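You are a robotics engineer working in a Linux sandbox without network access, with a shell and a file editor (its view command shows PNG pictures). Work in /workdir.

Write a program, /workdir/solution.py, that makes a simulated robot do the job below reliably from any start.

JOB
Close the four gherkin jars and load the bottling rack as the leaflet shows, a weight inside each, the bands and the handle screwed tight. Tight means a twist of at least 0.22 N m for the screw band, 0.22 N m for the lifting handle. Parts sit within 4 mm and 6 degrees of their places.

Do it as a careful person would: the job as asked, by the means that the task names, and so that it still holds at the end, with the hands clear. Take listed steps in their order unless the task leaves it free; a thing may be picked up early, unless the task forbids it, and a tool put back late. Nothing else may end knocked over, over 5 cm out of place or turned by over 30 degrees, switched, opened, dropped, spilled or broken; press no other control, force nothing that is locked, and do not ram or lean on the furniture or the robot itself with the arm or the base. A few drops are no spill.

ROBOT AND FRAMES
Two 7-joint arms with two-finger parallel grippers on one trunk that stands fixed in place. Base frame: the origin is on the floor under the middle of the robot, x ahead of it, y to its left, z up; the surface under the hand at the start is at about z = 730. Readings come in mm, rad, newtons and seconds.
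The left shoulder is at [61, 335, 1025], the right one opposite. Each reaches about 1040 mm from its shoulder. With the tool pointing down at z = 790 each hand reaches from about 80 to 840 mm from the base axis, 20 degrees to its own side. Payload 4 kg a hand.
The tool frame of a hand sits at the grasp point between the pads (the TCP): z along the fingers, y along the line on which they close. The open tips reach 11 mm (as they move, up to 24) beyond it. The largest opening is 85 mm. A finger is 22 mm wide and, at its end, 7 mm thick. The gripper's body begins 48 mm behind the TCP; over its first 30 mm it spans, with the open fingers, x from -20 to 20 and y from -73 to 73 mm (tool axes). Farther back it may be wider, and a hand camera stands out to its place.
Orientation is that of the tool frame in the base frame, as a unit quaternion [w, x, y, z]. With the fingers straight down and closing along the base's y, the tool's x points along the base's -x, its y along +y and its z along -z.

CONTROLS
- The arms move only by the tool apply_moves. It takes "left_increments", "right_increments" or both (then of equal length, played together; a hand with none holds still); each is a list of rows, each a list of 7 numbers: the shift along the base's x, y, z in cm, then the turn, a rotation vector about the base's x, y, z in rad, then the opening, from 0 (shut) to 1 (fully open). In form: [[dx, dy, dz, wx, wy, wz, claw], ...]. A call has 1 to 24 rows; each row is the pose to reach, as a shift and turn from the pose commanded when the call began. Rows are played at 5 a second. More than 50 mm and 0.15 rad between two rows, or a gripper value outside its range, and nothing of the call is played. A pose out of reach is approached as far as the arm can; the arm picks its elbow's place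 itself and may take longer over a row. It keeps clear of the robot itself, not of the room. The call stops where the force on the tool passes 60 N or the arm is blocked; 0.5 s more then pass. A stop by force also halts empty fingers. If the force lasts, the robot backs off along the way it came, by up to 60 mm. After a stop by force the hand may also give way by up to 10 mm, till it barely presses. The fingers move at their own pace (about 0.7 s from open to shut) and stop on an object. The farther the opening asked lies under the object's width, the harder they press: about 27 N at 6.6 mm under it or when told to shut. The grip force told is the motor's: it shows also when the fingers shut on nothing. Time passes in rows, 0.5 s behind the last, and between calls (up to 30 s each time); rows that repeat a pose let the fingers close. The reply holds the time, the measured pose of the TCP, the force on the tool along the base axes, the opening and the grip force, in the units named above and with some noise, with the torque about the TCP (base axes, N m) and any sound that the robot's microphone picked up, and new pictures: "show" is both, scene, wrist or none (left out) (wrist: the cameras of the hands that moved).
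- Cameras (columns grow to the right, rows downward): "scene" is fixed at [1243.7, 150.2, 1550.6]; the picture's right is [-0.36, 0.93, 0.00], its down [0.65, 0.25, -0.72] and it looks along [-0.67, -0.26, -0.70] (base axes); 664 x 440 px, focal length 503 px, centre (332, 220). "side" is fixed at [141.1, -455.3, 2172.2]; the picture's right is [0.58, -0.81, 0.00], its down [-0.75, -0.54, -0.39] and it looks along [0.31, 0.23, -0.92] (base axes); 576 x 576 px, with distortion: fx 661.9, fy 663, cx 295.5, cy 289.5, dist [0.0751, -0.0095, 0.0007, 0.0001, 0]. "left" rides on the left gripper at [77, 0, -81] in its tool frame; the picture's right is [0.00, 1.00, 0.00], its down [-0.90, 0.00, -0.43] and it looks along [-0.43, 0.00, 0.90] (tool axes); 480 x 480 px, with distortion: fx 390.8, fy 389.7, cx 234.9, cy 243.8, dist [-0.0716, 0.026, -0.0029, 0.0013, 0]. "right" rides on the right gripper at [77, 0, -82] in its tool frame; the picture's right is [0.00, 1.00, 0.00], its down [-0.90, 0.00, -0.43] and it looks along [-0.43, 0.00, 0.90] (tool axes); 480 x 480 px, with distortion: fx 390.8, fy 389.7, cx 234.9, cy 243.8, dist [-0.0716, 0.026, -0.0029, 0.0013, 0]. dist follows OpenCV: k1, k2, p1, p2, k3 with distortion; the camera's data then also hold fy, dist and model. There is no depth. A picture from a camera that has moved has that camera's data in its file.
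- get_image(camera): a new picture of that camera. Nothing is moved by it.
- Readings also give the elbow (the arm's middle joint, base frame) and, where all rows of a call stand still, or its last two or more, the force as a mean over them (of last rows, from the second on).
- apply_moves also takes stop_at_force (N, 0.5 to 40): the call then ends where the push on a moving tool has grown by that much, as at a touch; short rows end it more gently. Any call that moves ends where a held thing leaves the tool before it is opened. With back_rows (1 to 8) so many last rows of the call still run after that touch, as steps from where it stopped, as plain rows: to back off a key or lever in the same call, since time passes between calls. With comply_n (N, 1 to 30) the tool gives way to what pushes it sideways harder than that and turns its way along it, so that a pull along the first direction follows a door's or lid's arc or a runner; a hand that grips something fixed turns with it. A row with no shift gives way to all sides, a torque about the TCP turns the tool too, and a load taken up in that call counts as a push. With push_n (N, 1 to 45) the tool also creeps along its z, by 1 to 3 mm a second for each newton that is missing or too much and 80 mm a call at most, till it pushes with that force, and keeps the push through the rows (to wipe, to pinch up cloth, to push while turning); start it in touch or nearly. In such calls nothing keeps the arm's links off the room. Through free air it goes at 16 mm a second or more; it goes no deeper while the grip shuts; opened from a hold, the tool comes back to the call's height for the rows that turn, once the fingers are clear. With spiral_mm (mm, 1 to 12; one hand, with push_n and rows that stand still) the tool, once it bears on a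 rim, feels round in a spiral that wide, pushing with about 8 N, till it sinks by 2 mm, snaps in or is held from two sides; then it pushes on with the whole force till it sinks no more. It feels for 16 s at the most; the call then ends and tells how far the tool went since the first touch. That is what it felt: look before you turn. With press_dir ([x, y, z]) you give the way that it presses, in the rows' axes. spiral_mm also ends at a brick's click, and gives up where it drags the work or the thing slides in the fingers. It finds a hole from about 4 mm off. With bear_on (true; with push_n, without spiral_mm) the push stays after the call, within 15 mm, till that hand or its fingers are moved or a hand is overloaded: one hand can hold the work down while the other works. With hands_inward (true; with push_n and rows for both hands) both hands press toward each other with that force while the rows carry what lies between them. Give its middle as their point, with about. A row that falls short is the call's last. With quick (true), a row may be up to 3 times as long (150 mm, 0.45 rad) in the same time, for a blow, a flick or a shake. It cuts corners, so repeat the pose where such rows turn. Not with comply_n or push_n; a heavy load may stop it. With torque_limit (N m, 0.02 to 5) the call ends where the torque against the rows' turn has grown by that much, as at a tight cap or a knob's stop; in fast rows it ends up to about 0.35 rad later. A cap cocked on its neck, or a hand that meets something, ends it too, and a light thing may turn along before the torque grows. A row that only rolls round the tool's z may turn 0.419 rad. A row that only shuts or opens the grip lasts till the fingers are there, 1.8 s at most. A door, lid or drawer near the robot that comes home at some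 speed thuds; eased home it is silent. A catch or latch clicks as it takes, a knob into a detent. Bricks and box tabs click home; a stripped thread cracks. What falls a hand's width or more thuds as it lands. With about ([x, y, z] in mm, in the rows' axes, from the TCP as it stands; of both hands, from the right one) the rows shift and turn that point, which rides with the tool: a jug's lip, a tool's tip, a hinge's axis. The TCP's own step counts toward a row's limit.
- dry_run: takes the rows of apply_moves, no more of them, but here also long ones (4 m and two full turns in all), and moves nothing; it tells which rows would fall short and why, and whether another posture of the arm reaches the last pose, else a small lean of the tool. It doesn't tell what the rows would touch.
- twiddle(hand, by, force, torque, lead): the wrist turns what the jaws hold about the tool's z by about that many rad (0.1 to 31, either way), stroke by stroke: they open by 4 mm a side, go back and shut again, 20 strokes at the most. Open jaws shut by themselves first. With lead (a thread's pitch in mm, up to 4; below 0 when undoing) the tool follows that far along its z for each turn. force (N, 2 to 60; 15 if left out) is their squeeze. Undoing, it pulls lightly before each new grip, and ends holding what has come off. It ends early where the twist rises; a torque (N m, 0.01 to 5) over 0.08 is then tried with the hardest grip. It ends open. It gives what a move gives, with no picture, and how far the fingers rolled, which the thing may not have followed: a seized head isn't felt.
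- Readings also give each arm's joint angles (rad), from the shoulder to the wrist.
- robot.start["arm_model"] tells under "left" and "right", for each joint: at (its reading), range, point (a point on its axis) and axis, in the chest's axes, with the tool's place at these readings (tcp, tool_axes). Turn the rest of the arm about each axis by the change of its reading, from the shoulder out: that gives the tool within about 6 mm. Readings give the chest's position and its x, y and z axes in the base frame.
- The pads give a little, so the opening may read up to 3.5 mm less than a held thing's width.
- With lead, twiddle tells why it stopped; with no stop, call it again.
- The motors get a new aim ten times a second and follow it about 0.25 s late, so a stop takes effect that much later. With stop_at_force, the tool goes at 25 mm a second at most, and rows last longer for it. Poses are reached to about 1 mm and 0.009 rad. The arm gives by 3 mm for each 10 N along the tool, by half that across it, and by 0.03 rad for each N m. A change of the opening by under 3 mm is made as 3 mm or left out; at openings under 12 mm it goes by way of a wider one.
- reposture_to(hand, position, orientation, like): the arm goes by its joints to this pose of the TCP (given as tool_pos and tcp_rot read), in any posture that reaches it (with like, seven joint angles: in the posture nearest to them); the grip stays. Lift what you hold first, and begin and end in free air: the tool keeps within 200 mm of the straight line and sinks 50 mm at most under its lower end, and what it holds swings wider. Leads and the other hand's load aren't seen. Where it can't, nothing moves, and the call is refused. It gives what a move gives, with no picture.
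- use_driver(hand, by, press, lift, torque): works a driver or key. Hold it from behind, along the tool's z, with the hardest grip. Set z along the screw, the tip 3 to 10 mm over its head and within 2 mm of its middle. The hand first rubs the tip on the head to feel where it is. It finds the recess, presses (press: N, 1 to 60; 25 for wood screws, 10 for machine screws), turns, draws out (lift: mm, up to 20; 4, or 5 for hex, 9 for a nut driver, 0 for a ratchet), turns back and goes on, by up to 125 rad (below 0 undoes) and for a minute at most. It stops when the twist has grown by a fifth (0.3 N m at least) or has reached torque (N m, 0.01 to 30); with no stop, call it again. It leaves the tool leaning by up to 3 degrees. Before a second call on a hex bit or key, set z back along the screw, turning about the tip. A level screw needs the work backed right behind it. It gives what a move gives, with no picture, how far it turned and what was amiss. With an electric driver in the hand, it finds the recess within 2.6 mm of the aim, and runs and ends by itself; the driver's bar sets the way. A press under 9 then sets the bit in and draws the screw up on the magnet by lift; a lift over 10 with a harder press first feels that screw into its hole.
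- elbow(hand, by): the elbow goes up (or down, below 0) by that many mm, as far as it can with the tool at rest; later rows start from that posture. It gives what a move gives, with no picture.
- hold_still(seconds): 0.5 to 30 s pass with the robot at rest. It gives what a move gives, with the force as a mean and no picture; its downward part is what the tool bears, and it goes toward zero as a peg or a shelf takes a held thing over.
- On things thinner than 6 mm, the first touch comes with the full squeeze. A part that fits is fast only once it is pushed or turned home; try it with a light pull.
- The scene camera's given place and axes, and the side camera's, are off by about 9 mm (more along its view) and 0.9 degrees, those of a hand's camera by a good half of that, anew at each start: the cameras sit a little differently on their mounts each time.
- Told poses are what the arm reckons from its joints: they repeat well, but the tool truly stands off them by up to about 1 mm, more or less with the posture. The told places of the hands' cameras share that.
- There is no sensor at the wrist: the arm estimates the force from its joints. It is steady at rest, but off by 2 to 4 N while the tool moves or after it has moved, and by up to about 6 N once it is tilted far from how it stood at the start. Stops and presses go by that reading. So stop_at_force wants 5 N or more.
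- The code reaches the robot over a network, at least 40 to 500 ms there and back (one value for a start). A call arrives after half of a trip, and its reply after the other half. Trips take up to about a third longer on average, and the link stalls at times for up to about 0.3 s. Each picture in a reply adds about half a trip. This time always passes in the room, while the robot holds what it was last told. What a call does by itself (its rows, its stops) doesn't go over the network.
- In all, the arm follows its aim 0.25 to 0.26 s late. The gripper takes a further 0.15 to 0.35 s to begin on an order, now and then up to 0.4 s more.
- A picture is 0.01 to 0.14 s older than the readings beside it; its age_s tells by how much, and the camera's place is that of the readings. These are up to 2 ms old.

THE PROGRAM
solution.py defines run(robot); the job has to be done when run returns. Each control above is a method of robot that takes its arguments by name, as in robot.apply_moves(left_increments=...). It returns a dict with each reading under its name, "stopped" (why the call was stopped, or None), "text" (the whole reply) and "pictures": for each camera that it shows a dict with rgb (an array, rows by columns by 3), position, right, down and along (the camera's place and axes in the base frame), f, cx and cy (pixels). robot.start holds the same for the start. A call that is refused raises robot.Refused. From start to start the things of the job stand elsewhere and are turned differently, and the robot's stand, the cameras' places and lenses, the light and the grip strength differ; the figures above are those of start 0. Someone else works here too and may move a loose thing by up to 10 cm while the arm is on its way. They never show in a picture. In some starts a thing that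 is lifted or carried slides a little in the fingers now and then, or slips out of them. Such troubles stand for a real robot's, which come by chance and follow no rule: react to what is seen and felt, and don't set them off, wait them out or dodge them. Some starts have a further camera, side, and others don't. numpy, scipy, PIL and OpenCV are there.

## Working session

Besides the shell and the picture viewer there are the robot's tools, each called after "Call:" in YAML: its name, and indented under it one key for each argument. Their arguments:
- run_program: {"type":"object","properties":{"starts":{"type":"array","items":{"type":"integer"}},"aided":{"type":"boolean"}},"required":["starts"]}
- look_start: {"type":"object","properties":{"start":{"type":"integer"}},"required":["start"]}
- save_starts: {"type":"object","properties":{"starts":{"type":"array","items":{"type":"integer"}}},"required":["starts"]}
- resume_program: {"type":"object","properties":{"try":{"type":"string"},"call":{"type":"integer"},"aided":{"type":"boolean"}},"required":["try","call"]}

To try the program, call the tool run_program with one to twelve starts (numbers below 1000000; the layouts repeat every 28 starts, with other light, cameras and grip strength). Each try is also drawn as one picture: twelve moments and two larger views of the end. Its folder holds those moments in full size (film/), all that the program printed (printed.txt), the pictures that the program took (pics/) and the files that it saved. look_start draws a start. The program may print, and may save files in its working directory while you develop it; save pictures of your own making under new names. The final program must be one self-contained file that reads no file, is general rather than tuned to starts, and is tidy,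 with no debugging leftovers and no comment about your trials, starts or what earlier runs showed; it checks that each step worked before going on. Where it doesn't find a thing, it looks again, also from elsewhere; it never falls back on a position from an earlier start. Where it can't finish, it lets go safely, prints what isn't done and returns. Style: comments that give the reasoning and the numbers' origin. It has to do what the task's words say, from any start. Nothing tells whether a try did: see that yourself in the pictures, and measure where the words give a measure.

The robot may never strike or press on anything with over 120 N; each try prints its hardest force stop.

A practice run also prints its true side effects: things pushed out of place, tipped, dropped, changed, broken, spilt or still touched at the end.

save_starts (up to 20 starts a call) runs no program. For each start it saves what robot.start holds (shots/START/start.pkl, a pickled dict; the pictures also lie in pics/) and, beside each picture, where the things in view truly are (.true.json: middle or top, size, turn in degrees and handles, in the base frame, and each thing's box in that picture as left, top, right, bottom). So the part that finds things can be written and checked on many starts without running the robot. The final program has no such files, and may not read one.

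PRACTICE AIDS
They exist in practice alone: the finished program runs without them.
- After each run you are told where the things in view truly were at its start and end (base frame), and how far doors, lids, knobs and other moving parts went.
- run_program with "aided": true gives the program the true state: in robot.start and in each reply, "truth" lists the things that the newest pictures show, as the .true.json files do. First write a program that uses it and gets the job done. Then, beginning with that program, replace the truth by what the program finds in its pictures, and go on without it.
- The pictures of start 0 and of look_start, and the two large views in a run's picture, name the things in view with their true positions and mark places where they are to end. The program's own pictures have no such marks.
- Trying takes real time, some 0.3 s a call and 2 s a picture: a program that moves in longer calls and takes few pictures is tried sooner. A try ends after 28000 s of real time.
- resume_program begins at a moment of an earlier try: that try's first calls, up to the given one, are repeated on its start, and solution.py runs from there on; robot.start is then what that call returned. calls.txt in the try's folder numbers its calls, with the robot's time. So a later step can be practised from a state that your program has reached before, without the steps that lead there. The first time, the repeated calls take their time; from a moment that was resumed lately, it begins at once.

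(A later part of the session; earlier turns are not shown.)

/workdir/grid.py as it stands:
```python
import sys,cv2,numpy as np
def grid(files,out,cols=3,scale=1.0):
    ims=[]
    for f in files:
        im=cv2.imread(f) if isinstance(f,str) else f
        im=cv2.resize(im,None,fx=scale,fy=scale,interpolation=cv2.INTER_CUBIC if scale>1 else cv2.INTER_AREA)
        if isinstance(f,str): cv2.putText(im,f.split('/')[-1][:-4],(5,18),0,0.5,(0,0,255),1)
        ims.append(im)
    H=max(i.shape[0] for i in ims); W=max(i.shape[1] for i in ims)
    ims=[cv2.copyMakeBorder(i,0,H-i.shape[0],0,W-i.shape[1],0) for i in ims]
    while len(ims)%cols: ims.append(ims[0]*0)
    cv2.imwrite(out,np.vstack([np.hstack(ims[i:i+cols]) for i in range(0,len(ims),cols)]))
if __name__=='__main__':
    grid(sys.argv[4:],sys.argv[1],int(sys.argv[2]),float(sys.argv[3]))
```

Call:
run_program:
  starts: [1,2,3,7,12,14,17,23,25,6,9,13]

```text
start 1: the program ran to its end; ended at 40 s after 17 calls; force stops 0; side effects: none; picture: runs/013_start1/film.png
truly, at the start (base frame, mm): bottling rack middle [799.0, -82.0, 799.0], turned 97.0 degrees; square gherkin jar middle [468.0, -21.0, 775.0], turned 106.0 degrees; pickle weight middle [451.0, -199.0, 740.0], turned -166.0 degrees; glass lid middle [480.0, 225.0, 736.0], turned -142.0 degrees; square gherkin jar middle [641.0, 50.0, 775.0], turned 97.0 degrees; pickle weight middle [621.0, 141.0, 740.0], turned -26.0 degrees; glass lid middle [560.0, -250.0, 736.0], turned 50.0 degrees; square gherkin jar middle [841.0, 273.0, 775.0], turned -144.0 degrees; pickle weight middle [655.0, 250.0, 740.0], turned -27.0 degrees; glass lid middle [560.0, 221.0, 736.0], turned 78.0 degrees; square gherkin jar middle [740.0, 366.0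, 775.0], turned 56.0 degrees; pickle weight middle [881.0, 109.0, 740.0], turned 170.0 degrees; glass lid middle [592.0, 374.0, 736.0], turned -39.0 degrees; hold-down ring middle [470.0, -447.0, 739.0], turned -169.0 degrees; screw band middle [693.0, -289.0, 741.0], turned 72.0 degrees; screw band middle [447.0, -308.0, 741.0], turned 74.0 degrees
truly, at the end (base frame, mm): bottling rack middle [799.0, -82.0, 799.0], turned 97.0 degrees; square gherkin jar middle [468.0, -21.0, 775.0], turned 106.0 degrees; pickle weight middle [451.0, -199.0, 740.0], turned -166.0 degrees; glass lid middle [480.0, 225.0, 736.0], turned -142.0 degrees; square gherkin jar middle [641.0, 50.0, 775.0], turned 97.0 degrees; pickle weight middle [621.0, 141.0, 740.0], turned -26.0 degrees; glass lid middle [560.0, -250.0, 736.0], turned 50.0 degrees; square gherkin jar middle [841.0, 273.0, 775.0], turned -144.0 degrees; pickle weight middle [655.0, 250.0, 740.0], turned -27.0 degrees; glass lid middle [560.0, 221.0, 736.0], turned 78.0 degrees; square gherkin jar middle [740.0, 366.0, 775.0], turned 56.0 degrees; pickle weight middle [881.0, 109.0, 740.0], turned 170.0 degrees; glass lid middle [592.0, 374.0, 736.0], turned -39.0 degrees; hold-down ring middle [470.0, -447.0, 739.0], turned -169.0 degrees; screw band middle [693.0, -289.0, 741.0], turned 72.0 degrees; screw band middle [447.0, -308.0, 741.0], turned 74.0 degrees
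left True False [5.20e+02 2.60e+02 9.15e+02 1.48e+00 2.00e-01] [520.  259.5 914.8] 1.48
left True False [4.80e+02 1.10e+02 1.09e+03 1.65e+00 4.40e-01] [ 480.2  110.1 1089.6] -4.63
left True False [7.40e+02 1.30e+02 1.07e+03 3.15e+00 6.00e-01] [ 739.8  129.8 1070.5] -3.14
left True False [7.40e+02 4.40e+02 1.07e+03 3.30e+00 6.00e-01] [ 740.1  440.  1069.7] -2.99
left True False [4.70e+02 4.30e+02 1.09e+03 3.97e+00 4.40e-01] [ 469.7  430.4 1090.2] -2.31
left True False [500.   300.   915.     4.56   0.  ] [500.  300.1 915.1] -1.73
right True False [ 5.20e+02 -2.60e+02  9.15e+02 -1.48e+00  2.00e-01] [ 520.4 -259.9  914.9] -1.48
right True False [ 4.80e+02 -1.10e+02  1.09e+03 -1.65e+00  4.40e-01] [ 479.9 -109.4 1090.4] -1.65
right True False [ 7.40e+02 -1.30e+02  1.07e+03 -3.15e+00  6.00e-01] [ 740.  -129.9 1070.2] -3.14
right True False [ 7.40e+02 -4.40e+02  1.07e+03 -3.30e+00  6.00e-01] [ 740.3 -440.  1070.6] -3.29
right True False [ 4.70e+02 -4.30e+02  1.09e+03 -3.97e+00  4.40e-01] [ 469.6 -430.2 1090.2] -3.97
right True False [ 500.   -300.    915.     -4.56    0.  ] [ 500.2 -300.4  915.4] -4.56
['stopped', 'text', 'taken', 'pictures']

start 2: the program ran to its end; ended at 49 s after 18 calls; force stops 0; side effects: none; picture: runs/013_start2/film.png
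truly, at the start (base frame, mm): bottling rack middle [660.0, 0.0, 799.0], turned -90.0 degrees; square gherkin jar middle [723.0, 178.0, 775.0], turned -30.0 degrees; pickle weight middle [869.0, 27.0, 740.0], turned -51.0 degrees; glass lid middle [617.0, 317.0, 736.0], turned 9.0 degrees; square gherkin jar middle [699.0, 353.0, 775.0], turned 25.0 degrees; pickle weight middle [462.0, 313.0, 740.0], turned 140.0 degrees; glass lid middle [566.0, 181.0, 736.0], turned 83.0 degrees; square gherkin jar middle [596.0, 537.0, 775.0], turned -180.0 degrees; pickle weight middle [737.0, 537.0, 740.0], turned 58.0 degrees; glass lid middle [920.0, 434.0, 736.0], turned -71.0 degrees; square gherkin jar middle [569.0, 406.0, 775.0], turned 141.0 degrees; pickle weight middle [466.0, 117.0, 740.0], turned 74.0 degrees; glass lid middle [474.0, 506.0, 736.0], turned 72.0 degrees; hold-down ring middle [630.0, -394.0, 739.0], turned 94.0 degrees; screw band middle [488.0, -50.0, 741.0], turned 85.0 degrees; screw band middle [832.0, -67.0, 741.0], turned 170.0 degrees
truly, at the end (base frame, mm): bottling rack middle [660.0, 0.0, 799.0], turned -90.0 degrees; square gherkin jar middle [723.0, 178.0, 775.0], turned -30.0 degrees; pickle weight middle [869.0, 27.0, 740.0], turned -51.0 degrees; glass lid middle [617.0, 317.0, 736.0], turned 9.0 degrees; square gherkin jar middle [699.0, 353.0, 775.0], turned 25.0 degrees; pickle weight middle [462.0, 313.0, 740.0], turned 140.0 degrees; glass lid middle [566.0, 181.0, 736.0], turned 83.0 degrees; square gherkin jar middle [596.0, 537.0, 775.0], turned -180.0 degrees; pickle weight middle [737.0, 537.0, 740.0], turned 58.0 degrees; glass lid middle [920.0, 434.0, 736.0], turned -71.0 degrees; square gherkin jar middle [569.0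, 406.0, 775.0], turned 141.0 degrees; pickle weight middle [466.0, 117.0, 740.0], turned 74.0 degrees; glass lid middle [474.0, 506.0, 736.0], turned 72.0 degrees; hold-down ring middle [630.0, -394.0, 739.0], turned 94.0 degrees; screw band middle [488.0, -50.0, 741.0], turned 85.0 degrees; screw band middle [832.0, -67.0, 741.0], turned 170.0 degrees
left True False [5.20e+02 2.60e+02 9.15e+02 1.48e+00 2.00e-01] [520.  259.6 914.7] 1.48
left True False [4.80e+02 1.10e+02 1.09e+03 1.65e+00 4.40e-01] [ 479.6  110.3 1090.1] -4.63
left True False [7.40e+02 1.30e+02 1.07e+03 3.15e+00 6.00e-01] [ 740.   130.2 1070.4] -3.14
left True False [7.40e+02 4.40e+02 1.07e+03 3.30e+00 6.00e-01] [ 739.4  439.8 1070.1] -2.99
left True False [4.70e+02 4.30e+02 1.09e+03 3.97e+00 4.40e-01] [ 469.7  429.6 1089.7] -2.31
left True False [500.   300.   915.     4.56   0.  ] [500.3 300.2 915.4] -1.72
right True False [ 5.20e+02 -2.60e+02  9.15e+02 -1.48e+00  2.00e-01] [ 519.7 -259.7  914.4] -1.48
right True False [ 4.80e+02 -1.10e+02  1.09e+03 -1.65e+00  4.40e-01] [ 479.5 -109.9 1090.1] -1.65
right True False [ 7.40e+02 -1.30e+02  1.07e+03 -3.15e+00  6.00e-01] [ 740.2 -129.9 1070.1] -3.15
right True False [ 7.40e+02 -4.40e+02  1.07e+03 -3.30e+00  6.00e-01] [ 739.5 -440.  1069.6] -3.3
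right True False [ 4.70e+02 -4.30e+02  1.09e+03 -3.97e+00  4.40e-01] [ 469.6 -430.  1089.6] -3.97
right True False [ 500.   -300.    915.     -4.56    0.  ] [ 500.2 -300.2  914.7] -4.56
['stopped', 'text', 'taken', 'pictures']

start 3: the program ran to its end; ended at 45 s after 17 calls; force stops 0; side effects: none; picture: runs/013_start3/film.png
truly, at the start (base frame, mm): bottling rack middle [669.0, -116.0, 799.0], turned -94.0 degrees; square gherkin jar middle [841.0, -85.0, 775.0], turned -5.0 degrees; pickle weight middle [694.0, 62.0, 740.0], turned 0.0 degrees; glass lid middle [511.0, -150.0, 736.0], turned -52.0 degrees; square gherkin jar middle [535.0, 63.0, 775.0], turned 128.0 degrees; pickle weight middle [459.0, 122.0, 740.0], turned -177.0 degrees; glass lid middle [511.0, -61.0, 736.0], turned -66.0 degrees; square gherkin jar middle [933.0, 165.0, 775.0], turned 129.0 degrees; pickle weight middle [760.0, 54.0, 740.0], turned -56.0 degrees; glass lid middle [603.0, 269.0, 736.0], turned -13.0 degrees; square gherkin jar middle [663.0, 160.0, 775.0], turned -34.0 degrees; pickle weight middle [498.0, 246.0, 740.0], turned 144.0 degrees; glass lid middle [731.0, 396.0, 736.0], turned -92.0 degrees; hold-down ring middle [533.0, -494.0, 739.0], turned -8.0 degrees; screw band middle [738.0, -297.0, 741.0], turned -28.0 degrees; screw band middle [705.0, -414.0, 741.0], turned 115.0 degrees
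truly, at the end (base frame, mm): bottling rack middle [669.0, -116.0, 799.0], turned -94.0 degrees; square gherkin jar middle [841.0, -85.0, 775.0], turned -5.0 degrees; pickle weight middle [694.0, 62.0, 740.0], turned 0.0 degrees; glass lid middle [511.0, -150.0, 736.0], turned -52.0 degrees; square gherkin jar middle [535.0, 63.0, 775.0], turned 128.0 degrees; pickle weight middle [459.0, 122.0, 740.0], turned -177.0 degrees; glass lid middle [511.0, -61.0, 736.0], turned -66.0 degrees; square gherkin jar middle [933.0, 165.0, 775.0], turned 129.0 degrees; pickle weight middle [760.0, 54.0, 740.0], turned -56.0 degrees; glass lid middle [603.0, 269.0, 736.0], turned -13.0 degrees; square gherkin jar middle [663.0, 160.0, 775.0], turned -34.0 degrees; pickle weight middle [498.0, 246.0, 740.0], turned 144.0 degrees; glass lid middle [731.0, 396.0, 736.0], turned -92.0 degrees; hold-down ring middle [533.0, -494.0, 739.0], turned -8.0 degrees; screw band middle [738.0, -297.0, 741.0], turned -28.0 degrees; screw band middle [705.0, -414.0, 741.0], turned 115.0 degrees
left True False [5.20e+02 2.60e+02 9.15e+02 1.48e+00 2.00e-01] [520.2 259.9 914.6] 1.48
left True False [4.80e+02 1.10e+02 1.09e+03 1.65e+00 4.40e-01] [ 480.3  109.5 1089.9] -4.63
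left True False [7.40e+02 1.30e+02 1.07e+03 3.15e+00 6.00e-01] [ 739.9  129.5 1069.9] -3.14
left True False [7.40e+02 4.40e+02 1.07e+03 3.30e+00 6.00e-01] [ 740.3  440.6 1070. ] -2.99
left True False [4.70e+02 4.30e+02 1.09e+03 3.97e+00 4.40e-01] [ 469.7  430.  1089.9] -2.31
left True False [500.   300.   915.     4.56   0.  ] [500.1 299.8 914.7] -1.72
right True False [ 5.20e+02 -2.60e+02  9.15e+02 -1.48e+00  2.00e-01] [ 520.2 -259.6  915. ] -1.48
right True False [ 4.80e+02 -1.10e+02  1.09e+03 -1.65e+00  4.40e-01] [ 479.7 -109.9 1090.1] -1.65
right True False [ 7.40e+02 -1.30e+02  1.07e+03 -3.15e+00  6.00e-01] [ 740.  -129.7 1070.3] -3.15
right True False [ 7.40e+02 -4.40e+02  1.07e+03 -3.30e+00  6.00e-01] [ 740.  -440.3 1070.1] -3.3
right True False [ 4.70e+02 -4.30e+02  1.09e+03 -3.97e+00  4.40e-01] [ 469.4 -430.1 1090.1] -3.97
right True False [ 500.   -300.    915.     -4.56    0.  ] [ 499.5 -300.1  915.3] -4.57
['stopped', 'text', 'taken', 'pictures']

start 7: the program ran to its end; ended at 44 s after 17 calls; force stops 0; side effects: none; picture: runs/013_start7/film.png
truly, at the start (base frame, mm): bottling rack middle [773.0, 89.0, 799.0], turned 11.0 degrees; square gherkin jar middle [648.0, 267.0, 775.0], turned -165.0 degrees; pickle weight middle [628.0, 36.0, 740.0], turned 18.0 degrees; glass lid middle [388.0, -219.0, 736.0], turned 83.0 degrees; square gherkin jar middle [488.0, 55.0, 775.0], turned -63.0 degrees; pickle weight middle [479.0, 244.0, 740.0], turned 32.0 degrees; glass lid middle [425.0, 477.0, 736.0], turned 146.0 degrees; square gherkin jar middle [847.0, 269.0, 775.0], turned 164.0 degrees; pickle weight middle [678.0, 455.0, 740.0], turned -165.0 degrees; glass lid middle [496.0, 321.0, 736.0], turned 51.0 degrees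; square gherkin jar middle [582.0, 533.0, 775.0], turned -141.0 degrees; pickle weight middle [484.0, 137.0, 740.0], turned 172.0 degrees; glass lid middle [781.0, 411.0, 736.0], turned -90.0 degrees; hold-down ring middle [482.0, -361.0, 739.0], turned -179.0 degrees; screw band middle [559.0, -196.0, 741.0], turned -179.0 degrees; screw band middle [663.0, -101.0, 741.0], turned -49.0 degrees
truly, at the end (base frame, mm): bottling rack middle [773.0, 89.0, 799.0], turned 11.0 degrees; square gherkin jar middle [648.0, 267.0, 775.0], turned -165.0 degrees; pickle weight middle [628.0, 36.0, 740.0], turned 18.0 degrees; glass lid middle [388.0, -219.0, 736.0], turned 83.0 degrees; square gherkin jar middle [488.0, 55.0, 775.0], turned -63.0 degrees; pickle weight middle [479.0, 244.0, 740.0], turned 32.0 degrees; glass lid middle [425.0, 477.0, 736.0], turned 146.0 degrees; square gherkin jar middle [847.0, 269.0, 775.0], turned 164.0 degrees; pickle weight middle [678.0, 455.0, 740.0], turned -165.0 degrees; glass lid middle [496.0, 321.0, 736.0], turned 51.0 degrees; square gherkin jar middle [582.0, 533.0, 775.0], turned -141.0 degrees; pickle weight middle [484.0, 137.0, 740.0], turned 172.0 degrees; glass lid middle [781.0, 411.0, 736.0], turned -90.0 degrees; hold-down ring middle [482.0, -361.0, 739.0], turned -179.0 degrees; screw band middle [559.0, -196.0, 741.0], turned -179.0 degrees; screw band middle [663.0, -101.0, 741.0], turned -49.0 degrees
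left True False [5.20e+02 2.60e+02 9.15e+02 1.48e+00 2.00e-01] [520.1 259.8 914.9] 1.48
left True False [4.80e+02 1.10e+02 1.09e+03 1.65e+00 4.40e-01] [ 480.2  109.5 1090.1] -4.64
left True False [7.40e+02 1.30e+02 1.07e+03 3.15e+00 6.00e-01] [ 740.1  130.1 1070.1] -3.14
left True False [7.40e+02 4.40e+02 1.07e+03 3.30e+00 6.00e-01] [ 740.   440.  1070.1] -2.99
left True False [4.70e+02 4.30e+02 1.09e+03 3.97e+00 4.40e-01] [ 470.   429.7 1089.7] -2.32
left True False [500.   300.   915.     4.56   0.  ] [499.9 300.  915.1] -1.72
right True False [ 5.20e+02 -2.60e+02  9.15e+02 -1.48e+00  2.00e-01] [ 519.9 -259.9  915. ] -1.48
right True False [ 4.80e+02 -1.10e+02  1.09e+03 -1.65e+00  4.40e-01] [ 479.7 -109.7 1090.2] -1.65
right True False [ 7.40e+02 -1.30e+02  1.07e+03 -3.15e+00  6.00e-01] [ 740.4 -130.3 1070.1] -3.15
right True False [ 7.40e+02 -4.40e+02  1.07e+03 -3.30e+00  6.00e-01] [ 740.  -440.2 1070. ] -3.29
right True False [ 4.70e+02 -4.30e+02  1.09e+03 -3.97e+00  4.40e-01] [ 470.1 -430.5 1090.3] -3.97
right True False [ 500.   -300.    915.     -4.56    0.  ] [ 500.3 -300.2  914.8] -4.56
['stopped', 'text', 'taken', 'pictures']

start 12: the program ran to its end; ended at 47 s after 17 calls; force stops 0; side effects: none; picture: runs/013_start12/film.png
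truly, at the start (base frame, mm): bottling rack middle [660.0, -100.0, 799.0], turned -90.0 degrees; square gherkin jar middle [620.0, 83.0, 775.0], turned -121.0 degrees; pickle weight middle [834.0, -35.0, 740.0], turned -78.0 degrees; glass lid middle [802.0, -150.0, 736.0], turned -60.0 degrees; square gherkin jar middle [859.0, 95.0, 775.0], turned 146.0 degrees; pickle weight middle [544.0, 288.0, 740.0], turned -166.0 degrees; glass lid middle [707.0, 101.0, 736.0], turned 172.0 degrees; square gherkin jar middle [727.0, 384.0, 775.0], turned -105.0 degrees; pickle weight middle [509.0, 218.0, 740.0], turned 6.0 degrees; glass lid middle [833.0, 210.0, 736.0], turned 98.0 degrees; square gherkin jar middle [532.0, 107.0, 775.0], turned 82.0 degrees; pickle weight middle [591.0, 197.0, 740.0], turned -7.0 degrees; glass lid middle [743.0, 176.0, 736.0], turned -99.0 degrees; hold-down ring middle [494.0, -530.0, 739.0], turned 111.0 degrees; screw band middle [503.0, -91.0, 741.0], turned -106.0 degrees; screw band middle [669.0, -399.0, 741.0], turned -105.0 degrees
truly, at the end (base frame, mm): bottling rack middle [660.0, -100.0, 799.0], turned -90.0 degrees; square gherkin jar middle [620.0, 83.0, 775.0], turned -121.0 degrees; pickle weight middle [834.0, -35.0, 740.0], turned -78.0 degrees; glass lid middle [802.0, -150.0, 736.0], turned -60.0 degrees; square gherkin jar middle [859.0, 95.0, 775.0], turned 146.0 degrees; pickle weight middle [544.0, 288.0, 740.0], turned -166.0 degrees; glass lid middle [707.0, 101.0, 736.0], turned 172.0 degrees; square gherkin jar middle [727.0, 384.0, 775.0], turned -105.0 degrees; pickle weight middle [509.0, 218.0, 740.0], turned 6.0 degrees; glass lid middle [833.0, 210.0, 736.0], turned 98.0 degrees; square gherkin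 jar middle [532.0, 107.0, 775.0], turned 82.0 degrees; pickle weight middle [591.0, 197.0, 740.0], turned -7.0 degrees; glass lid middle [743.0, 176.0, 736.0], turned -99.0 degrees; hold-down ring middle [494.0, -530.0, 739.0], turned 111.0 degrees; screw band middle [503.0, -91.0, 741.0], turned -106.0 degrees; screw band middle [669.0, -399.0, 741.0], turned -105.0 degrees
left True False [5.20e+02 2.60e+02 9.15e+02 1.48e+00 2.00e-01] [519.9 259.8 914.4] 1.48
left True False [4.80e+02 1.10e+02 1.09e+03 1.65e+00 4.40e-01] [ 480.   109.9 1090. ] -4.64
left True False [7.40e+02 1.30e+02 1.07e+03 3.15e+00 6.00e-01] [ 740.2  129.9 1069.7] -3.13
left True False [7.40e+02 4.40e+02 1.07e+03 3.30e+00 6.00e-01] [ 739.5  440.6 1069.7] -2.99
left True False [4.70e+02 4.30e+02 1.09e+03 3.97e+00 4.40e-01] [ 470.   430.2 1089.5] -2.31
left True False [500.   300.   915.     4.56   0.  ] [499.5 300.1 914.4] -1.72
right True False [ 5.20e+02 -2.60e+02  9.15e+02 -1.48e+00  2.00e-01] [ 519.6 -260.   914.8] -1.48
right True False [ 4.80e+02 -1.10e+02  1.09e+03 -1.65e+00  4.40e-01] [ 479.1 -110.2 1089.8] -1.65
right True False [ 7.40e+02 -1.30e+02  1.07e+03 -3.15e+00  6.00e-01] [ 740.1 -129.9 1069.6] -3.15
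right True False [ 7.40e+02 -4.40e+02  1.07e+03 -3.30e+00  6.00e-01] [ 739.9 -440.3 1070.2] -3.29
right True False [ 4.70e+02 -4.30e+02  1.09e+03 -3.97e+00  4.40e-01] [ 469.9 -430.6 1089.9] -3.97
right True False [ 500.   -300.    915.     -4.56    0.  ] [ 499.7 -299.7  915. ] -4.56
['stopped', 'text', 'taken', 'pictures']

start 14: the program ran to its end; ended at 44 s after 17 calls; force stops 0; side effects: none; picture: runs/013_start14/film.png
truly, at the start (base frame, mm): bottling rack middle [705.0, -103.0, 799.0], turned -84.0 degrees; square gherkin jar middle [739.0, 256.0, 775.0], turned 58.0 degrees; pickle weight middle [610.0, 387.0, 740.0], turned -177.0 degrees; glass lid middle [659.0, 55.0, 736.0], turned 153.0 degrees; square gherkin jar middle [842.0, 234.0, 775.0], turned -6.0 degrees; pickle weight middle [698.0, 432.0, 740.0], turned -72.0 degrees; glass lid middle [487.0, 46.0, 736.0], turned -52.0 degrees; square gherkin jar middle [936.0, 61.0, 775.0], turned 173.0 degrees; pickle weight middle [540.0, 396.0, 740.0], turned -21.0 degrees; glass lid middle [742.0, 343.0, 736.0], turned 43.0 degrees; square gherkin jar middle [628.0, 226.0, 775.0], turned -54.0 degrees; pickle weight middle [532.0, 312.0, 740.0], turned -141.0 degrees; glass lid middle [580.0, 115.0, 736.0], turned -120.0 degrees; hold-down ring middle [581.0, -529.0, 739.0], turned -100.0 degrees; screw band middle [590.0, -290.0, 741.0], turned -104.0 degrees; screw band middle [758.0, -311.0, 741.0], turned 39.0 degrees
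truly, at the end (base frame, mm): bottling rack middle [705.0, -103.0, 799.0], turned -84.0 degrees; square gherkin jar middle [739.0, 256.0, 775.0], turned 58.0 degrees; pickle weight middle [610.0, 387.0, 740.0], turned -177.0 degrees; glass lid middle [659.0, 55.0, 736.0], turned 153.0 degrees; square gherkin jar middle [842.0, 234.0, 775.0], turned -6.0 degrees; pickle weight middle [698.0, 432.0, 740.0], turned -72.0 degrees; glass lid middle [487.0, 46.0, 736.0], turned -52.0 degrees; square gherkin jar middle [936.0, 61.0, 775.0], turned 173.0 degrees; pickle weight middle [540.0, 396.0, 740.0], turned -21.0 degrees; glass lid middle [742.0, 343.0, 736.0], turned 43.0 degrees; square gherkin jar middle [628.0, 226.0, 775.0], turned -54.0 degrees; pickle weight middle [532.0, 312.0, 740.0], turned -141.0 degrees; glass lid middle [580.0, 115.0, 736.0], turned -120.0 degrees; hold-down ring middle [581.0, -529.0, 739.0], turned -100.0 degrees; screw band middle [590.0, -290.0, 741.0], turned -104.0 degrees; screw band middle [758.0, -311.0, 741.0], turned 39.0 degrees
left True False [5.20e+02 2.60e+02 9.15e+02 1.48e+00 2.00e-01] [520.2 259.8 914.7] 1.48
left True False [4.80e+02 1.10e+02 1.09e+03 1.65e+00 4.40e-01] [ 479.6  109.8 1090.1] -4.63
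left True False [7.40e+02 1.30e+02 1.07e+03 3.15e+00 6.00e-01] [ 740.1  129.8 1070.1] -3.13
left True False [7.40e+02 4.40e+02 1.07e+03 3.30e+00 6.00e-01] [ 739.6  440.2 1070.1] -2.99
left True False [4.70e+02 4.30e+02 1.09e+03 3.97e+00 4.40e-01] [ 469.6  430.3 1090.3] -2.31
left True False [500.   300.   915.     4.56   0.  ] [500.2 300.4 914.6] -1.72
right True False [ 5.20e+02 -2.60e+02  9.15e+02 -1.48e+00  2.00e-01] [ 519.7 -259.6  915. ] -1.48
right True False [ 4.80e+02 -1.10e+02  1.09e+03 -1.65e+00  4.40e-01] [ 480.1 -109.7 1090.3] -1.65
right True False [ 7.40e+02 -1.30e+02  1.07e+03 -3.15e+00  6.00e-01] [ 740.1 -130.  1070. ] -3.15
right True False [ 7.40e+02 -4.40e+02  1.07e+03 -3.30e+00  6.00e-01] [ 740.1 -440.  1070.3] -3.3
right True False [ 4.70e+02 -4.30e+02  1.09e+03 -3.97e+00  4.40e-01] [ 470.  -430.6 1090.2] -3.96
right True False [ 500.   -300.    915.     -4.56    0.  ] [ 499.8 -300.2  915.2] -4.56
['stopped', 'text', 'taken', 'pictures']

start 17: the program ran to its end; ended at 51 s after 18 calls; force stops 0; side effects: none; picture: runs/013_start17/film.png
truly, at the start (base frame, mm): bottling rack middle [820.0, 32.0, 799.0], turned -147.0 degrees; square gherkin jar middle [759.0, 260.0, 775.0], turned 4.0 degrees; pickle weight middle [622.0, -91.0, 740.0], turned -111.0 degrees; glass lid middle [565.0, 131.0, 736.0], turned 148.0 degrees; square gherkin jar middle [495.0, 248.0, 775.0], turned 1.0 degrees; pickle weight middle [495.0, 98.0, 740.0], turned -6.0 degrees; glass lid middle [674.0, 207.0, 736.0], turned -123.0 degrees; square gherkin jar middle [614.0, 529.0, 775.0], turned -155.0 degrees; pickle weight middle [533.0, 378.0, 740.0], turned -167.0 degrees; glass lid middle [786.0, 394.0, 736.0], turned -2.0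 degrees; square gherkin jar middle [661.0, 387.0, 775.0], turned -138.0 degrees; pickle weight middle [557.0, 28.0, 740.0], turned 86.0 degrees; glass lid middle [523.0, 458.0, 736.0], turned -14.0 degrees; hold-down ring middle [531.0, -371.0, 739.0], turned -66.0 degrees; screw band middle [640.0, 32.0, 741.0], turned 146.0 degrees; screw band middle [731.0, -267.0, 741.0], turned -47.0 degrees
truly, at the end (base frame, mm): bottling rack middle [820.0, 32.0, 799.0], turned -147.0 degrees; square gherkin jar middle [759.0, 260.0, 775.0], turned 4.0 degrees; pickle weight middle [622.0, -91.0, 740.0], turned -111.0 degrees; glass lid middle [565.0, 131.0, 736.0], turned 148.0 degrees; square gherkin jar middle [495.0, 248.0, 775.0], turned 1.0 degrees; pickle weight middle [495.0, 98.0, 740.0], turned -6.0 degrees; glass lid middle [674.0, 207.0, 736.0], turned -123.0 degrees; square gherkin jar middle [614.0, 529.0, 775.0], turned -155.0 degrees; pickle weight middle [533.0, 378.0, 740.0], turned -167.0 degrees; glass lid middle [786.0, 394.0, 736.0], turned -2.0 degrees; square gherkin jar middle [661.0, 387.0, 775.0], turned -138.0 degrees; pickle weight middle [557.0, 28.0, 740.0], turned 86.0 degrees; glass lid middle [523.0, 458.0, 736.0], turned -14.0 degrees; hold-down ring middle [531.0, -371.0, 739.0], turned -66.0 degrees; screw band middle [640.0, 32.0, 741.0], turned 146.0 degrees; screw band middle [731.0, -267.0, 741.0], turned -47.0 degrees
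left True False [5.20e+02 2.60e+02 9.15e+02 1.48e+00 2.00e-01] [519.3 259.6 914.7] 1.48
left True False [4.80e+02 1.10e+02 1.09e+03 1.65e+00 4.40e-01] [ 479.4  110.1 1090.3] -4.63
left True False [7.40e+02 1.30e+02 1.07e+03 3.15e+00 6.00e-01] [ 740.3  129.7 1069.7] -3.14
left True False [7.40e+02 4.40e+02 1.07e+03 3.30e+00 6.00e-01] [ 739.7  439.9 1069.9] -2.99
left True False [4.70e+02 4.30e+02 1.09e+03 3.97e+00 4.40e-01] [ 469.9  430.2 1089.8] -2.31
left True False [500.   300.   915.     4.56   0.  ] [499.5 300.2 914.8] -1.72
right True False [ 5.20e+02 -2.60e+02  9.15e+02 -1.48e+00  2.00e-01] [ 519.9 -259.8  915. ] -1.48
right True False [ 4.80e+02 -1.10e+02  1.09e+03 -1.65e+00  4.40e-01] [ 480.1 -109.9 1090. ] -1.65
right True False [ 7.40e+02 -1.30e+02  1.07e+03 -3.15e+00  6.00e-01] [ 740.3 -129.5 1070.8] -3.15
right True False [ 7.40e+02 -4.40e+02  1.07e+03 -3.30e+00  6.00e-01] [ 740.1 -440.7 1069.1] -3.29
right True False [ 4.70e+02 -4.30e+02  1.09e+03 -3.97e+00  4.40e-01] [ 470.  -430.  1090.1] -3.97
right True False [ 500.   -300.    915.     -4.56    0.  ] [ 499.9 -300.5  914.9] -4.56
['stopped', 'text', 'taken', 'pictures']

start 23: the program ran to its end; ended at 41 s after 17 calls; force stops 0; side effects: none; picture: runs/013_start23/film.png
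truly, at the start (base frame, mm): bottling rack middle [714.0, -6.0, 799.0], turned -91.0 degrees; square gherkin jar middle [772.0, 159.0, 775.0], turned -117.0 degrees; pickle weight middle [491.0, -36.0, 740.0], turned -168.0 degrees; glass lid middle [614.0, 359.0, 736.0], turned 139.0 degrees; square gherkin jar middle [698.0, 242.0, 775.0], turned -10.0 degrees; pickle weight middle [561.0, -105.0, 740.0], turned -95.0 degrees; glass lid middle [561.0, 93.0, 736.0], turned -35.0 degrees; square gherkin jar middle [765.0, 346.0, 775.0], turned 178.0 degrees; pickle weight middle [609.0, 250.0, 740.0], turned -48.0 degrees; glass lid middle [812.0, 480.0, 736.0], turned 63.0 degrees; square gherkin jar middle [674.0, 444.0, 775.0], turned 117.0 degrees; pickle weight middle [516.0, 243.0, 740.0], turned 95.0 degrees; glass lid middle [658.0, 134.0, 736.0], turned 13.0 degrees; hold-down ring middle [560.0, -450.0, 739.0], turned 126.0 degrees; screw band middle [886.0, 7.0, 741.0], turned -69.0 degrees; screw band middle [672.0, -297.0, 741.0], turned 167.0 degrees
truly, at the end (base frame, mm): bottling rack middle [714.0, -6.0, 799.0], turned -91.0 degrees; square gherkin jar middle [772.0, 159.0, 775.0], turned -117.0 degrees; pickle weight middle [491.0, -36.0, 740.0], turned -168.0 degrees; glass lid middle [614.0, 359.0, 736.0], turned 139.0 degrees; square gherkin jar middle [698.0, 242.0, 775.0], turned -10.0 degrees; pickle weight middle [561.0, -105.0, 740.0], turned -95.0 degrees; glass lid middle [561.0, 93.0, 736.0], turned -35.0 degrees; square gherkin jar middle [765.0, 346.0, 775.0], turned 178.0 degrees; pickle weight middle [609.0, 250.0, 740.0], turned -48.0 degrees; glass lid middle [812.0, 480.0, 736.0], turned 63.0 degrees; square gherkin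 jar middle [674.0, 444.0, 775.0], turned 117.0 degrees; pickle weight middle [516.0, 243.0, 740.0], turned 95.0 degrees; glass lid middle [658.0, 134.0, 736.0], turned 13.0 degrees; hold-down ring middle [560.0, -450.0, 739.0], turned 126.0 degrees; screw band middle [886.0, 7.0, 741.0], turned -69.0 degrees; screw band middle [672.0, -297.0, 741.0], turned 167.0 degrees
left True False [5.20e+02 2.60e+02 9.15e+02 1.48e+00 2.00e-01] [519.6 260.1 915.1] 1.48
left True False [4.80e+02 1.10e+02 1.09e+03 1.65e+00 4.40e-01] [ 479.4  110.1 1090.8] -4.63
left True False [7.40e+02 1.30e+02 1.07e+03 3.15e+00 6.00e-01] [ 739.9  129.7 1069.7] -3.14
left True False [7.40e+02 4.40e+02 1.07e+03 3.30e+00 6.00e-01] [ 739.9  440.  1070.1] -2.99
left True False [4.70e+02 4.30e+02 1.09e+03 3.97e+00 4.40e-01] [ 469.7  430.3 1090.1] -2.32
left True False [500.   300.   915.     4.56   0.  ] [499.8 300.3 915.4] -1.72
right True False [ 5.20e+02 -2.60e+02  9.15e+02 -1.48e+00  2.00e-01] [ 519.9 -259.8  914.7] -1.48
right True False [ 4.80e+02 -1.10e+02  1.09e+03 -1.65e+00  4.40e-01] [ 479.7 -110.  1090.1] -1.65
right True False [ 7.40e+02 -1.30e+02  1.07e+03 -3.15e+00  6.00e-01] [ 740.  -129.7 1070.7] -3.15
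right True False [ 7.40e+02 -4.40e+02  1.07e+03 -3.30e+00  6.00e-01] [ 739.8 -440.2 1069.5] -3.29
right True False [ 4.70e+02 -4.30e+02  1.09e+03 -3.97e+00  4.40e-01] [ 470.2 -430.1 1089.8] -3.96
right True False [ 500.   -300.    915.     -4.56    0.  ] [ 499.9 -300.1  915. ] -4.56
['stopped', 'text', 'taken', 'pictures']

start 25: the program ran to its end; ended at 52 s after 18 calls; force stops 0; side effects: none; picture: runs/013_start25/film.png
truly, at the start (base frame, mm): bottling rack middle [596.0, -166.0, 799.0], turned -94.0 degrees; square gherkin jar middle [663.0, 8.0, 775.0], turned -151.0 degrees; pickle weight middle [448.0, -63.0, 740.0], turned -158.0 degrees; glass lid middle [424.0, -248.0, 736.0], turned 25.0 degrees; square gherkin jar middle [759.0, 55.0, 775.0], turned 76.0 degrees; pickle weight middle [402.0, 228.0, 740.0], turned 85.0 degrees; glass lid middle [557.0, 110.0, 736.0], turned -162.0 degrees; square gherkin jar middle [818.0, -161.0, 775.0], turned 58.0 degrees; pickle weight middle [407.0, 135.0, 740.0], turned -3.0 degrees; glass lid middle [629.0, 151.0, 736.0], turned 1.0 degrees; square gherkin jar middle [824.0, 274.0, 775.0], turned 148.0 degrees; pickle weight middle [542.0, 193.0, 740.0], turned -90.0 degrees; glass lid middle [469.0, 103.0, 736.0], turned 90.0 degrees; hold-down ring middle [477.0, -544.0, 739.0], turned -128.0 degrees; screw band middle [516.0, -339.0, 741.0], turned 36.0 degrees; screw band middle [608.0, -369.0, 741.0], turned -84.0 degrees
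truly, at the end (base frame, mm): bottling rack middle [596.0, -166.0, 799.0], turned -94.0 degrees; square gherkin jar middle [663.0, 8.0, 775.0], turned -151.0 degrees; pickle weight middle [448.0, -63.0, 740.0], turned -158.0 degrees; glass lid middle [424.0, -248.0, 736.0], turned 25.0 degrees; square gherkin jar middle [759.0, 55.0, 775.0], turned 76.0 degrees; pickle weight middle [402.0, 228.0, 740.0], turned 85.0 degrees; glass lid middle [557.0, 110.0, 736.0], turned -162.0 degrees; square gherkin jar middle [818.0, -161.0, 775.0], turned 58.0 degrees; pickle weight middle [407.0, 135.0, 740.0], turned -3.0 degrees; glass lid middle [629.0, 151.0, 736.0], turned 1.0 degrees; square gherkin jar middle [824.0, 274.0, 775.0], turned 148.0 degrees; pickle weight middle [542.0, 193.0, 740.0], turned -90.0 degrees; glass lid middle [469.0, 103.0, 736.0], turned 90.0 degrees; hold-down ring middle [477.0, -544.0, 739.0], turned -128.0 degrees; screw band middle [516.0, -339.0, 741.0], turned 36.0 degrees; screw band middle [608.0, -369.0, 741.0], turned -84.0 degrees
left True False [5.20e+02 2.60e+02 9.15e+02 1.48e+00 2.00e-01] [520.2 259.7 915.1] 1.48
left True False [4.80e+02 1.10e+02 1.09e+03 1.65e+00 4.40e-01] [ 479.4  110.2 1090.2] -4.64
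left True False [7.40e+02 1.30e+02 1.07e+03 3.15e+00 6.00e-01] [ 740.4  129.9 1069.3] -3.13
left True False [7.40e+02 4.40e+02 1.07e+03 3.30e+00 6.00e-01] [ 739.8  440.2 1069.8] -2.99
left True False [4.70e+02 4.30e+02 1.09e+03 3.97e+00 4.40e-01] [ 470.3  430.4 1089.8] -2.32
left True False [500.   300.   915.     4.56   0.  ] [500.2 300.2 915.1] -1.72
right True False [ 5.20e+02 -2.60e+02  9.15e+02 -1.48e+00  2.00e-01] [ 519.8 -259.7  914.6] -1.48
right True False [ 4.80e+02 -1.10e+02  1.09e+03 -1.65e+00  4.40e-01] [ 480.  -110.6 1090.1] -1.65
right True False [ 7.40e+02 -1.30e+02  1.07e+03 -3.15e+00  6.00e-01] [ 740.2 -130.  1070. ] -3.15
right True False [ 7.40e+02 -4.40e+02  1.07e+03 -3.30e+00  6.00e-01] [ 740.3 -440.2 1069.9] -3.29
right True False [ 4.70e+02 -4.30e+02  1.09e+03 -3.97e+00  4.40e-01] [ 469.6 -430.2 1089.6] -3.97
right True False [ 500.   -300.    915.     -4.56    0.  ] [ 499.8 -300.   915. ] -4.56
['stopped', 'text', 'taken', 'pictures']

start 6: the program ran to its end; ended at 48 s after 17 calls; force stops 0; side effects: none; picture: runs/013_start6/film.png
truly, at the start (base frame, mm): bottling rack middle [629.0, 1.0, 799.0], turned -166.0 degrees; square gherkin jar middle [557.0, 220.0, 775.0], turned -149.0 degrees; pickle weight middle [804.0, 168.0, 740.0], turned 73.0 degrees; glass lid middle [462.0, 260.0, 736.0], turned -179.0 degrees; square gherkin jar middle [700.0, 230.0, 775.0], turned -3.0 degrees; pickle weight middle [481.0, 345.0, 740.0], turned -8.0 degrees; glass lid middle [635.0, 355.0, 736.0], turned -91.0 degrees; square gherkin jar middle [821.0, 428.0, 775.0], turned 129.0 degrees; pickle weight middle [784.0, 326.0, 740.0], turned 76.0 degrees; glass lid middle [505.0, 420.0, 736.0], turned 151.0 degrees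; square gherkin jar middle [720.0, 496.0, 775.0], turned -56.0 degrees; pickle weight middle [580.0, 483.0, 740.0], turned -69.0 degrees; glass lid middle [704.0, 350.0, 736.0], turned -175.0 degrees; hold-down ring middle [667.0, -520.0, 739.0], turned -43.0 degrees; screw band middle [800.0, 66.0, 741.0], turned 102.0 degrees; screw band middle [495.0, -296.0, 741.0], turned -87.0 degrees
truly, at the end (base frame, mm): bottling rack middle [629.0, 1.0, 799.0], turned -166.0 degrees; square gherkin jar middle [557.0, 220.0, 775.0], turned -149.0 degrees; pickle weight middle [804.0, 168.0, 740.0], turned 73.0 degrees; glass lid middle [462.0, 260.0, 736.0], turned -179.0 degrees; square gherkin jar middle [700.0, 230.0, 775.0], turned -3.0 degrees; pickle weight middle [481.0, 345.0, 740.0], turned -8.0 degrees; glass lid middle [635.0, 355.0, 736.0], turned -91.0 degrees; square gherkin jar middle [821.0, 428.0, 775.0], turned 129.0 degrees; pickle weight middle [784.0, 326.0, 740.0], turned 76.0 degrees; glass lid middle [505.0, 420.0, 736.0], turned 151.0 degrees; square gherkin jar middle [720.0, 496.0, 775.0], turned -56.0 degrees; pickle weight middle [580.0, 483.0, 740.0], turned -69.0 degrees; glass lid middle [704.0, 350.0, 736.0], turned -175.0 degrees; hold-down ring middle [667.0, -520.0, 739.0], turned -43.0 degrees; screw band middle [800.0, 66.0, 741.0], turned 102.0 degrees; screw band middle [495.0, -296.0, 741.0], turned -87.0 degrees
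left True False [5.20e+02 2.60e+02 9.15e+02 1.48e+00 2.00e-01] [519.9 259.6 915. ] 1.48
left True False [4.80e+02 1.10e+02 1.09e+03 1.65e+00 4.40e-01] [ 479.8  109.9 1090.2] -4.63
left True False [7.40e+02 1.30e+02 1.07e+03 3.15e+00 6.00e-01] [ 739.9  129.5 1070.1] -3.13
left True False [7.40e+02 4.40e+02 1.07e+03 3.30e+00 6.00e-01] [ 739.5  439.5 1070.2] -2.99
left True False [4.70e+02 4.30e+02 1.09e+03 3.97e+00 4.40e-01] [ 469.8  430.4 1090.3] -2.31
left True False [500.   300.   915.     4.56   0.  ] [500.2 300.2 914.5] -1.73
right True False [ 5.20e+02 -2.60e+02  9.15e+02 -1.48e+00  2.00e-01] [ 520.4 -259.9  915. ] -1.48
right True False [ 4.80e+02 -1.10e+02  1.09e+03 -1.65e+00  4.40e-01] [ 479.7 -109.9 1090.1] -1.65
right True False [ 7.40e+02 -1.30e+02  1.07e+03 -3.15e+00  6.00e-01] [ 740.  -129.9 1070.3] -3.15
right True False [ 7.40e+02 -4.40e+02  1.07e+03 -3.30e+00  6.00e-01] [ 740.  -440.3 1070.7] -3.29
right True False [ 4.70e+02 -4.30e+02  1.09e+03 -3.97e+00  4.40e-01] [ 469.6 -430.3 1089.5] -3.97
right True False [ 500.   -300.    915.     -4.56    0.  ] [ 499.9 -300.1  914.8] -4.56
['stopped', 'text', 'taken', 'pictures']

start 9: the program ran to its end; ended at 44 s after 17 calls; force stops 0; side effects: none; picture: runs/013_start9/film.png
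truly, at the start (base frame, mm): bottling rack middle [613.0, -12.0, 799.0], turned -89.0 degrees; square gherkin jar middle [441.0, -82.0, 775.0], turned 86.0 degrees; pickle weight middle [513.0, 139.0, 740.0], turned 45.0 degrees; glass lid middle [573.0, 264.0, 736.0], turned 130.0 degrees; square gherkin jar middle [768.0, -23.0, 775.0], turned 75.0 degrees; pickle weight middle [416.0, 316.0, 740.0], turned -31.0 degrees; glass lid middle [784.0, 105.0, 736.0], turned -39.0 degrees; square gherkin jar middle [461.0, 64.0, 775.0], turned 98.0 degrees; pickle weight middle [421.0, -16.0, 740.0], turned 13.0 degrees; glass lid middle [477.0, 460.0, 736.0], turned -9.0 degrees; square gherkin jar middle [786.0, 304.0, 775.0], turned -95.0 degrees; pickle weight middle [418.0, 215.0, 740.0], turned 155.0 degrees; glass lid middle [545.0, 353.0, 736.0], turned -173.0 degrees; hold-down ring middle [469.0, -433.0, 739.0], turned 89.0 degrees; screw band middle [418.0, -221.0, 741.0], turned 154.0 degrees; screw band middle [630.0, -186.0, 741.0], turned 95.0 degrees
truly, at the end (base frame, mm): bottling rack middle [613.0, -12.0, 799.0], turned -89.0 degrees; square gherkin jar middle [441.0, -82.0, 775.0], turned 86.0 degrees; pickle weight middle [513.0, 139.0, 740.0], turned 45.0 degrees; glass lid middle [573.0, 264.0, 736.0], turned 130.0 degrees; square gherkin jar middle [768.0, -23.0, 775.0], turned 75.0 degrees; pickle weight middle [416.0, 316.0, 740.0], turned -31.0 degrees; glass lid middle [784.0, 105.0, 736.0], turned -39.0 degrees; square gherkin jar middle [461.0, 64.0, 775.0], turned 98.0 degrees; pickle weight middle [421.0, -16.0, 740.0], turned 13.0 degrees; glass lid middle [477.0, 460.0, 736.0], turned -9.0 degrees; square gherkin jar middle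 [786.0, 304.0, 775.0], turned -95.0 degrees; pickle weight middle [418.0, 215.0, 740.0], turned 155.0 degrees; glass lid middle [545.0, 353.0, 736.0], turned -173.0 degrees; hold-down ring middle [469.0, -433.0, 739.0], turned 89.0 degrees; screw band middle [418.0, -221.0, 741.0], turned 154.0 degrees; screw band middle [630.0, -186.0, 741.0], turned 95.0 degrees
left True False [5.20e+02 2.60e+02 9.15e+02 1.48e+00 2.00e-01] [520.1 259.4 914.8] 1.48
left True False [4.80e+02 1.10e+02 1.09e+03 1.65e+00 4.40e-01] [ 479.6  109.7 1090. ] -4.63
left True False [7.40e+02 1.30e+02 1.07e+03 3.15e+00 6.00e-01] [ 739.9  129.7 1069.6] -3.14
left True False [7.40e+02 4.40e+02 1.07e+03 3.30e+00 6.00e-01] [ 739.8  440.  1069.4] -2.99
left True False [4.70e+02 4.30e+02 1.09e+03 3.97e+00 4.40e-01] [ 469.8  429.8 1090. ] -2.31
left True False [500.   300.   915.     4.56   0.  ] [500.3 300.5 914.5] -1.72
right True False [ 5.20e+02 -2.60e+02  9.15e+02 -1.48e+00  2.00e-01] [ 520.2 -259.8  915.1] -1.48
right True False [ 4.80e+02 -1.10e+02  1.09e+03 -1.65e+00  4.40e-01] [ 479.5 -109.8 1090.1] -1.65
right True False [ 7.40e+02 -1.30e+02  1.07e+03 -3.15e+00  6.00e-01] [ 740.1 -130.1 1069.6] -3.15
right True False [ 7.40e+02 -4.40e+02  1.07e+03 -3.30e+00  6.00e-01] [ 740.1 -440.3 1070. ] -3.29
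right True False [ 4.70e+02 -4.30e+02  1.09e+03 -3.97e+00  4.40e-01] [ 469.6 -429.9 1090. ] -3.97
right True False [ 500.   -300.    915.     -4.56    0.  ] [ 500.2 -299.8  914.7] -4.56
['stopped', 'text', 'taken', 'pictures']

start 13: the program ran to its end; ended at 44 s after 17 calls; force stops 0; side effects: none; picture: runs/013_start13/film.png
truly, at the start (base frame, mm): bottling rack middle [552.0, -122.0, 799.0], turned 91.0 degrees; square gherkin jar middle [711.0, -171.0, 775.0], turned -156.0 degrees; pickle weight middle [519.0, 180.0, 740.0], turned 24.0 degrees; glass lid middle [528.0, 19.0, 736.0], turned 39.0 degrees; square gherkin jar middle [837.0, 26.0, 775.0], turned 70.0 degrees; pickle weight middle [501.0, 266.0, 740.0], turned 100.0 degrees; glass lid middle [571.0, 349.0, 736.0], turned -26.0 degrees; square gherkin jar middle [739.0, 204.0, 775.0], turned 48.0 degrees; pickle weight middle [876.0, 312.0, 740.0], turned 166.0 degrees; glass lid middle [624.0, 88.0, 736.0], turned 19.0 degrees; square gherkin jar middle [476.0, 367.0, 775.0], turned -143.0 degrees; pickle weight middle [862.0, 203.0, 740.0], turned 9.0 degrees; glass lid middle [607.0, 163.0, 736.0], turned 5.0 degrees; hold-down ring middle [507.0, -446.0, 739.0], turned 139.0 degrees; screw band middle [532.0, -295.0, 741.0], turned -157.0 degrees; screw band middle [673.0, -304.0, 741.0], turned -60.0 degrees
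truly, at the end (base frame, mm): bottling rack middle [552.0, -122.0, 799.0], turned 91.0 degrees; square gherkin jar middle [711.0, -171.0, 775.0], turned -156.0 degrees; pickle weight middle [519.0, 180.0, 740.0], turned 24.0 degrees; glass lid middle [528.0, 19.0, 736.0], turned 39.0 degrees; square gherkin jar middle [837.0, 26.0, 775.0], turned 70.0 degrees; pickle weight middle [501.0, 266.0, 740.0], turned 100.0 degrees; glass lid middle [571.0, 349.0, 736.0], turned -26.0 degrees; square gherkin jar middle [739.0, 204.0, 775.0], turned 48.0 degrees; pickle weight middle [876.0, 312.0, 740.0], turned 166.0 degrees; glass lid middle [624.0, 88.0, 736.0], turned 19.0 degrees; square gherkin jar middle [476.0, 367.0, 775.0], turned -143.0 degrees; pickle weight middle [862.0, 203.0, 740.0], turned 9.0 degrees; glass lid middle [607.0, 163.0, 736.0], turned 5.0 degrees; hold-down ring middle [507.0, -446.0, 739.0], turned 139.0 degrees; screw band middle [532.0, -295.0, 741.0], turned -157.0 degrees; screw band middle [673.0, -304.0, 741.0], turned -60.0 degrees
left True False [5.20e+02 2.60e+02 9.15e+02 1.48e+00 2.00e-01] [519.5 260.1 914.6] 1.48
left True False [4.80e+02 1.10e+02 1.09e+03 1.65e+00 4.40e-01] [ 480.2  110.1 1090.6] -4.63
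left True False [7.40e+02 1.30e+02 1.07e+03 3.15e+00 6.00e-01] [ 740.7  129.6 1069.6] -3.13
left True False [7.40e+02 4.40e+02 1.07e+03 3.30e+00 6.00e-01] [ 740.   440.1 1069.5] -2.99
left True False [4.70e+02 4.30e+02 1.09e+03 3.97e+00 4.40e-01] [ 470.   430.7 1090.3] -2.32
left True False [500.   300.   915.     4.56   0.  ] [499.9 300.2 915.2] -1.72
right True False [ 5.20e+02 -2.60e+02  9.15e+02 -1.48e+00  2.00e-01] [ 520.  -259.9  914.8] -1.48
right True False [ 4.80e+02 -1.10e+02  1.09e+03 -1.65e+00  4.40e-01] [ 479.6 -109.7 1090.1] -1.65
right True False [ 7.40e+02 -1.30e+02  1.07e+03 -3.15e+00  6.00e-01] [ 740.  -130.2 1069.8] -3.15
right True False [ 7.40e+02 -4.40e+02  1.07e+03 -3.30e+00  6.00e-01] [ 739.8 -439.9 1070.1] -3.29
right True False [ 4.70e+02 -4.30e+02  1.09e+03 -3.97e+00  4.40e-01] [ 469.5 -430.1 1089.9] -3.97
right True False [ 500.   -300.    915.     -4.56    0.  ] [ 499.9 -299.8  914.9] -4.57
['stopped', 'text', 'taken', 'pictures']
```

```bash
cd /workdir; ls runs/013_start3; python3 grid.py pics/g.png 6 0.6 $(ls runs/013_start3/pics/*_left.png | tail -6) $(ls runs/013_start3/pics/*_right.png | tail -6) $(ls runs/013_start25/pics/*_left.png | tail -6) $(ls runs/013_start25/pics/*_right.png | tail -6)
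```

```text
calls.txt
film
film.png
pics
printed.txt
solution.py
survey.pkl
```

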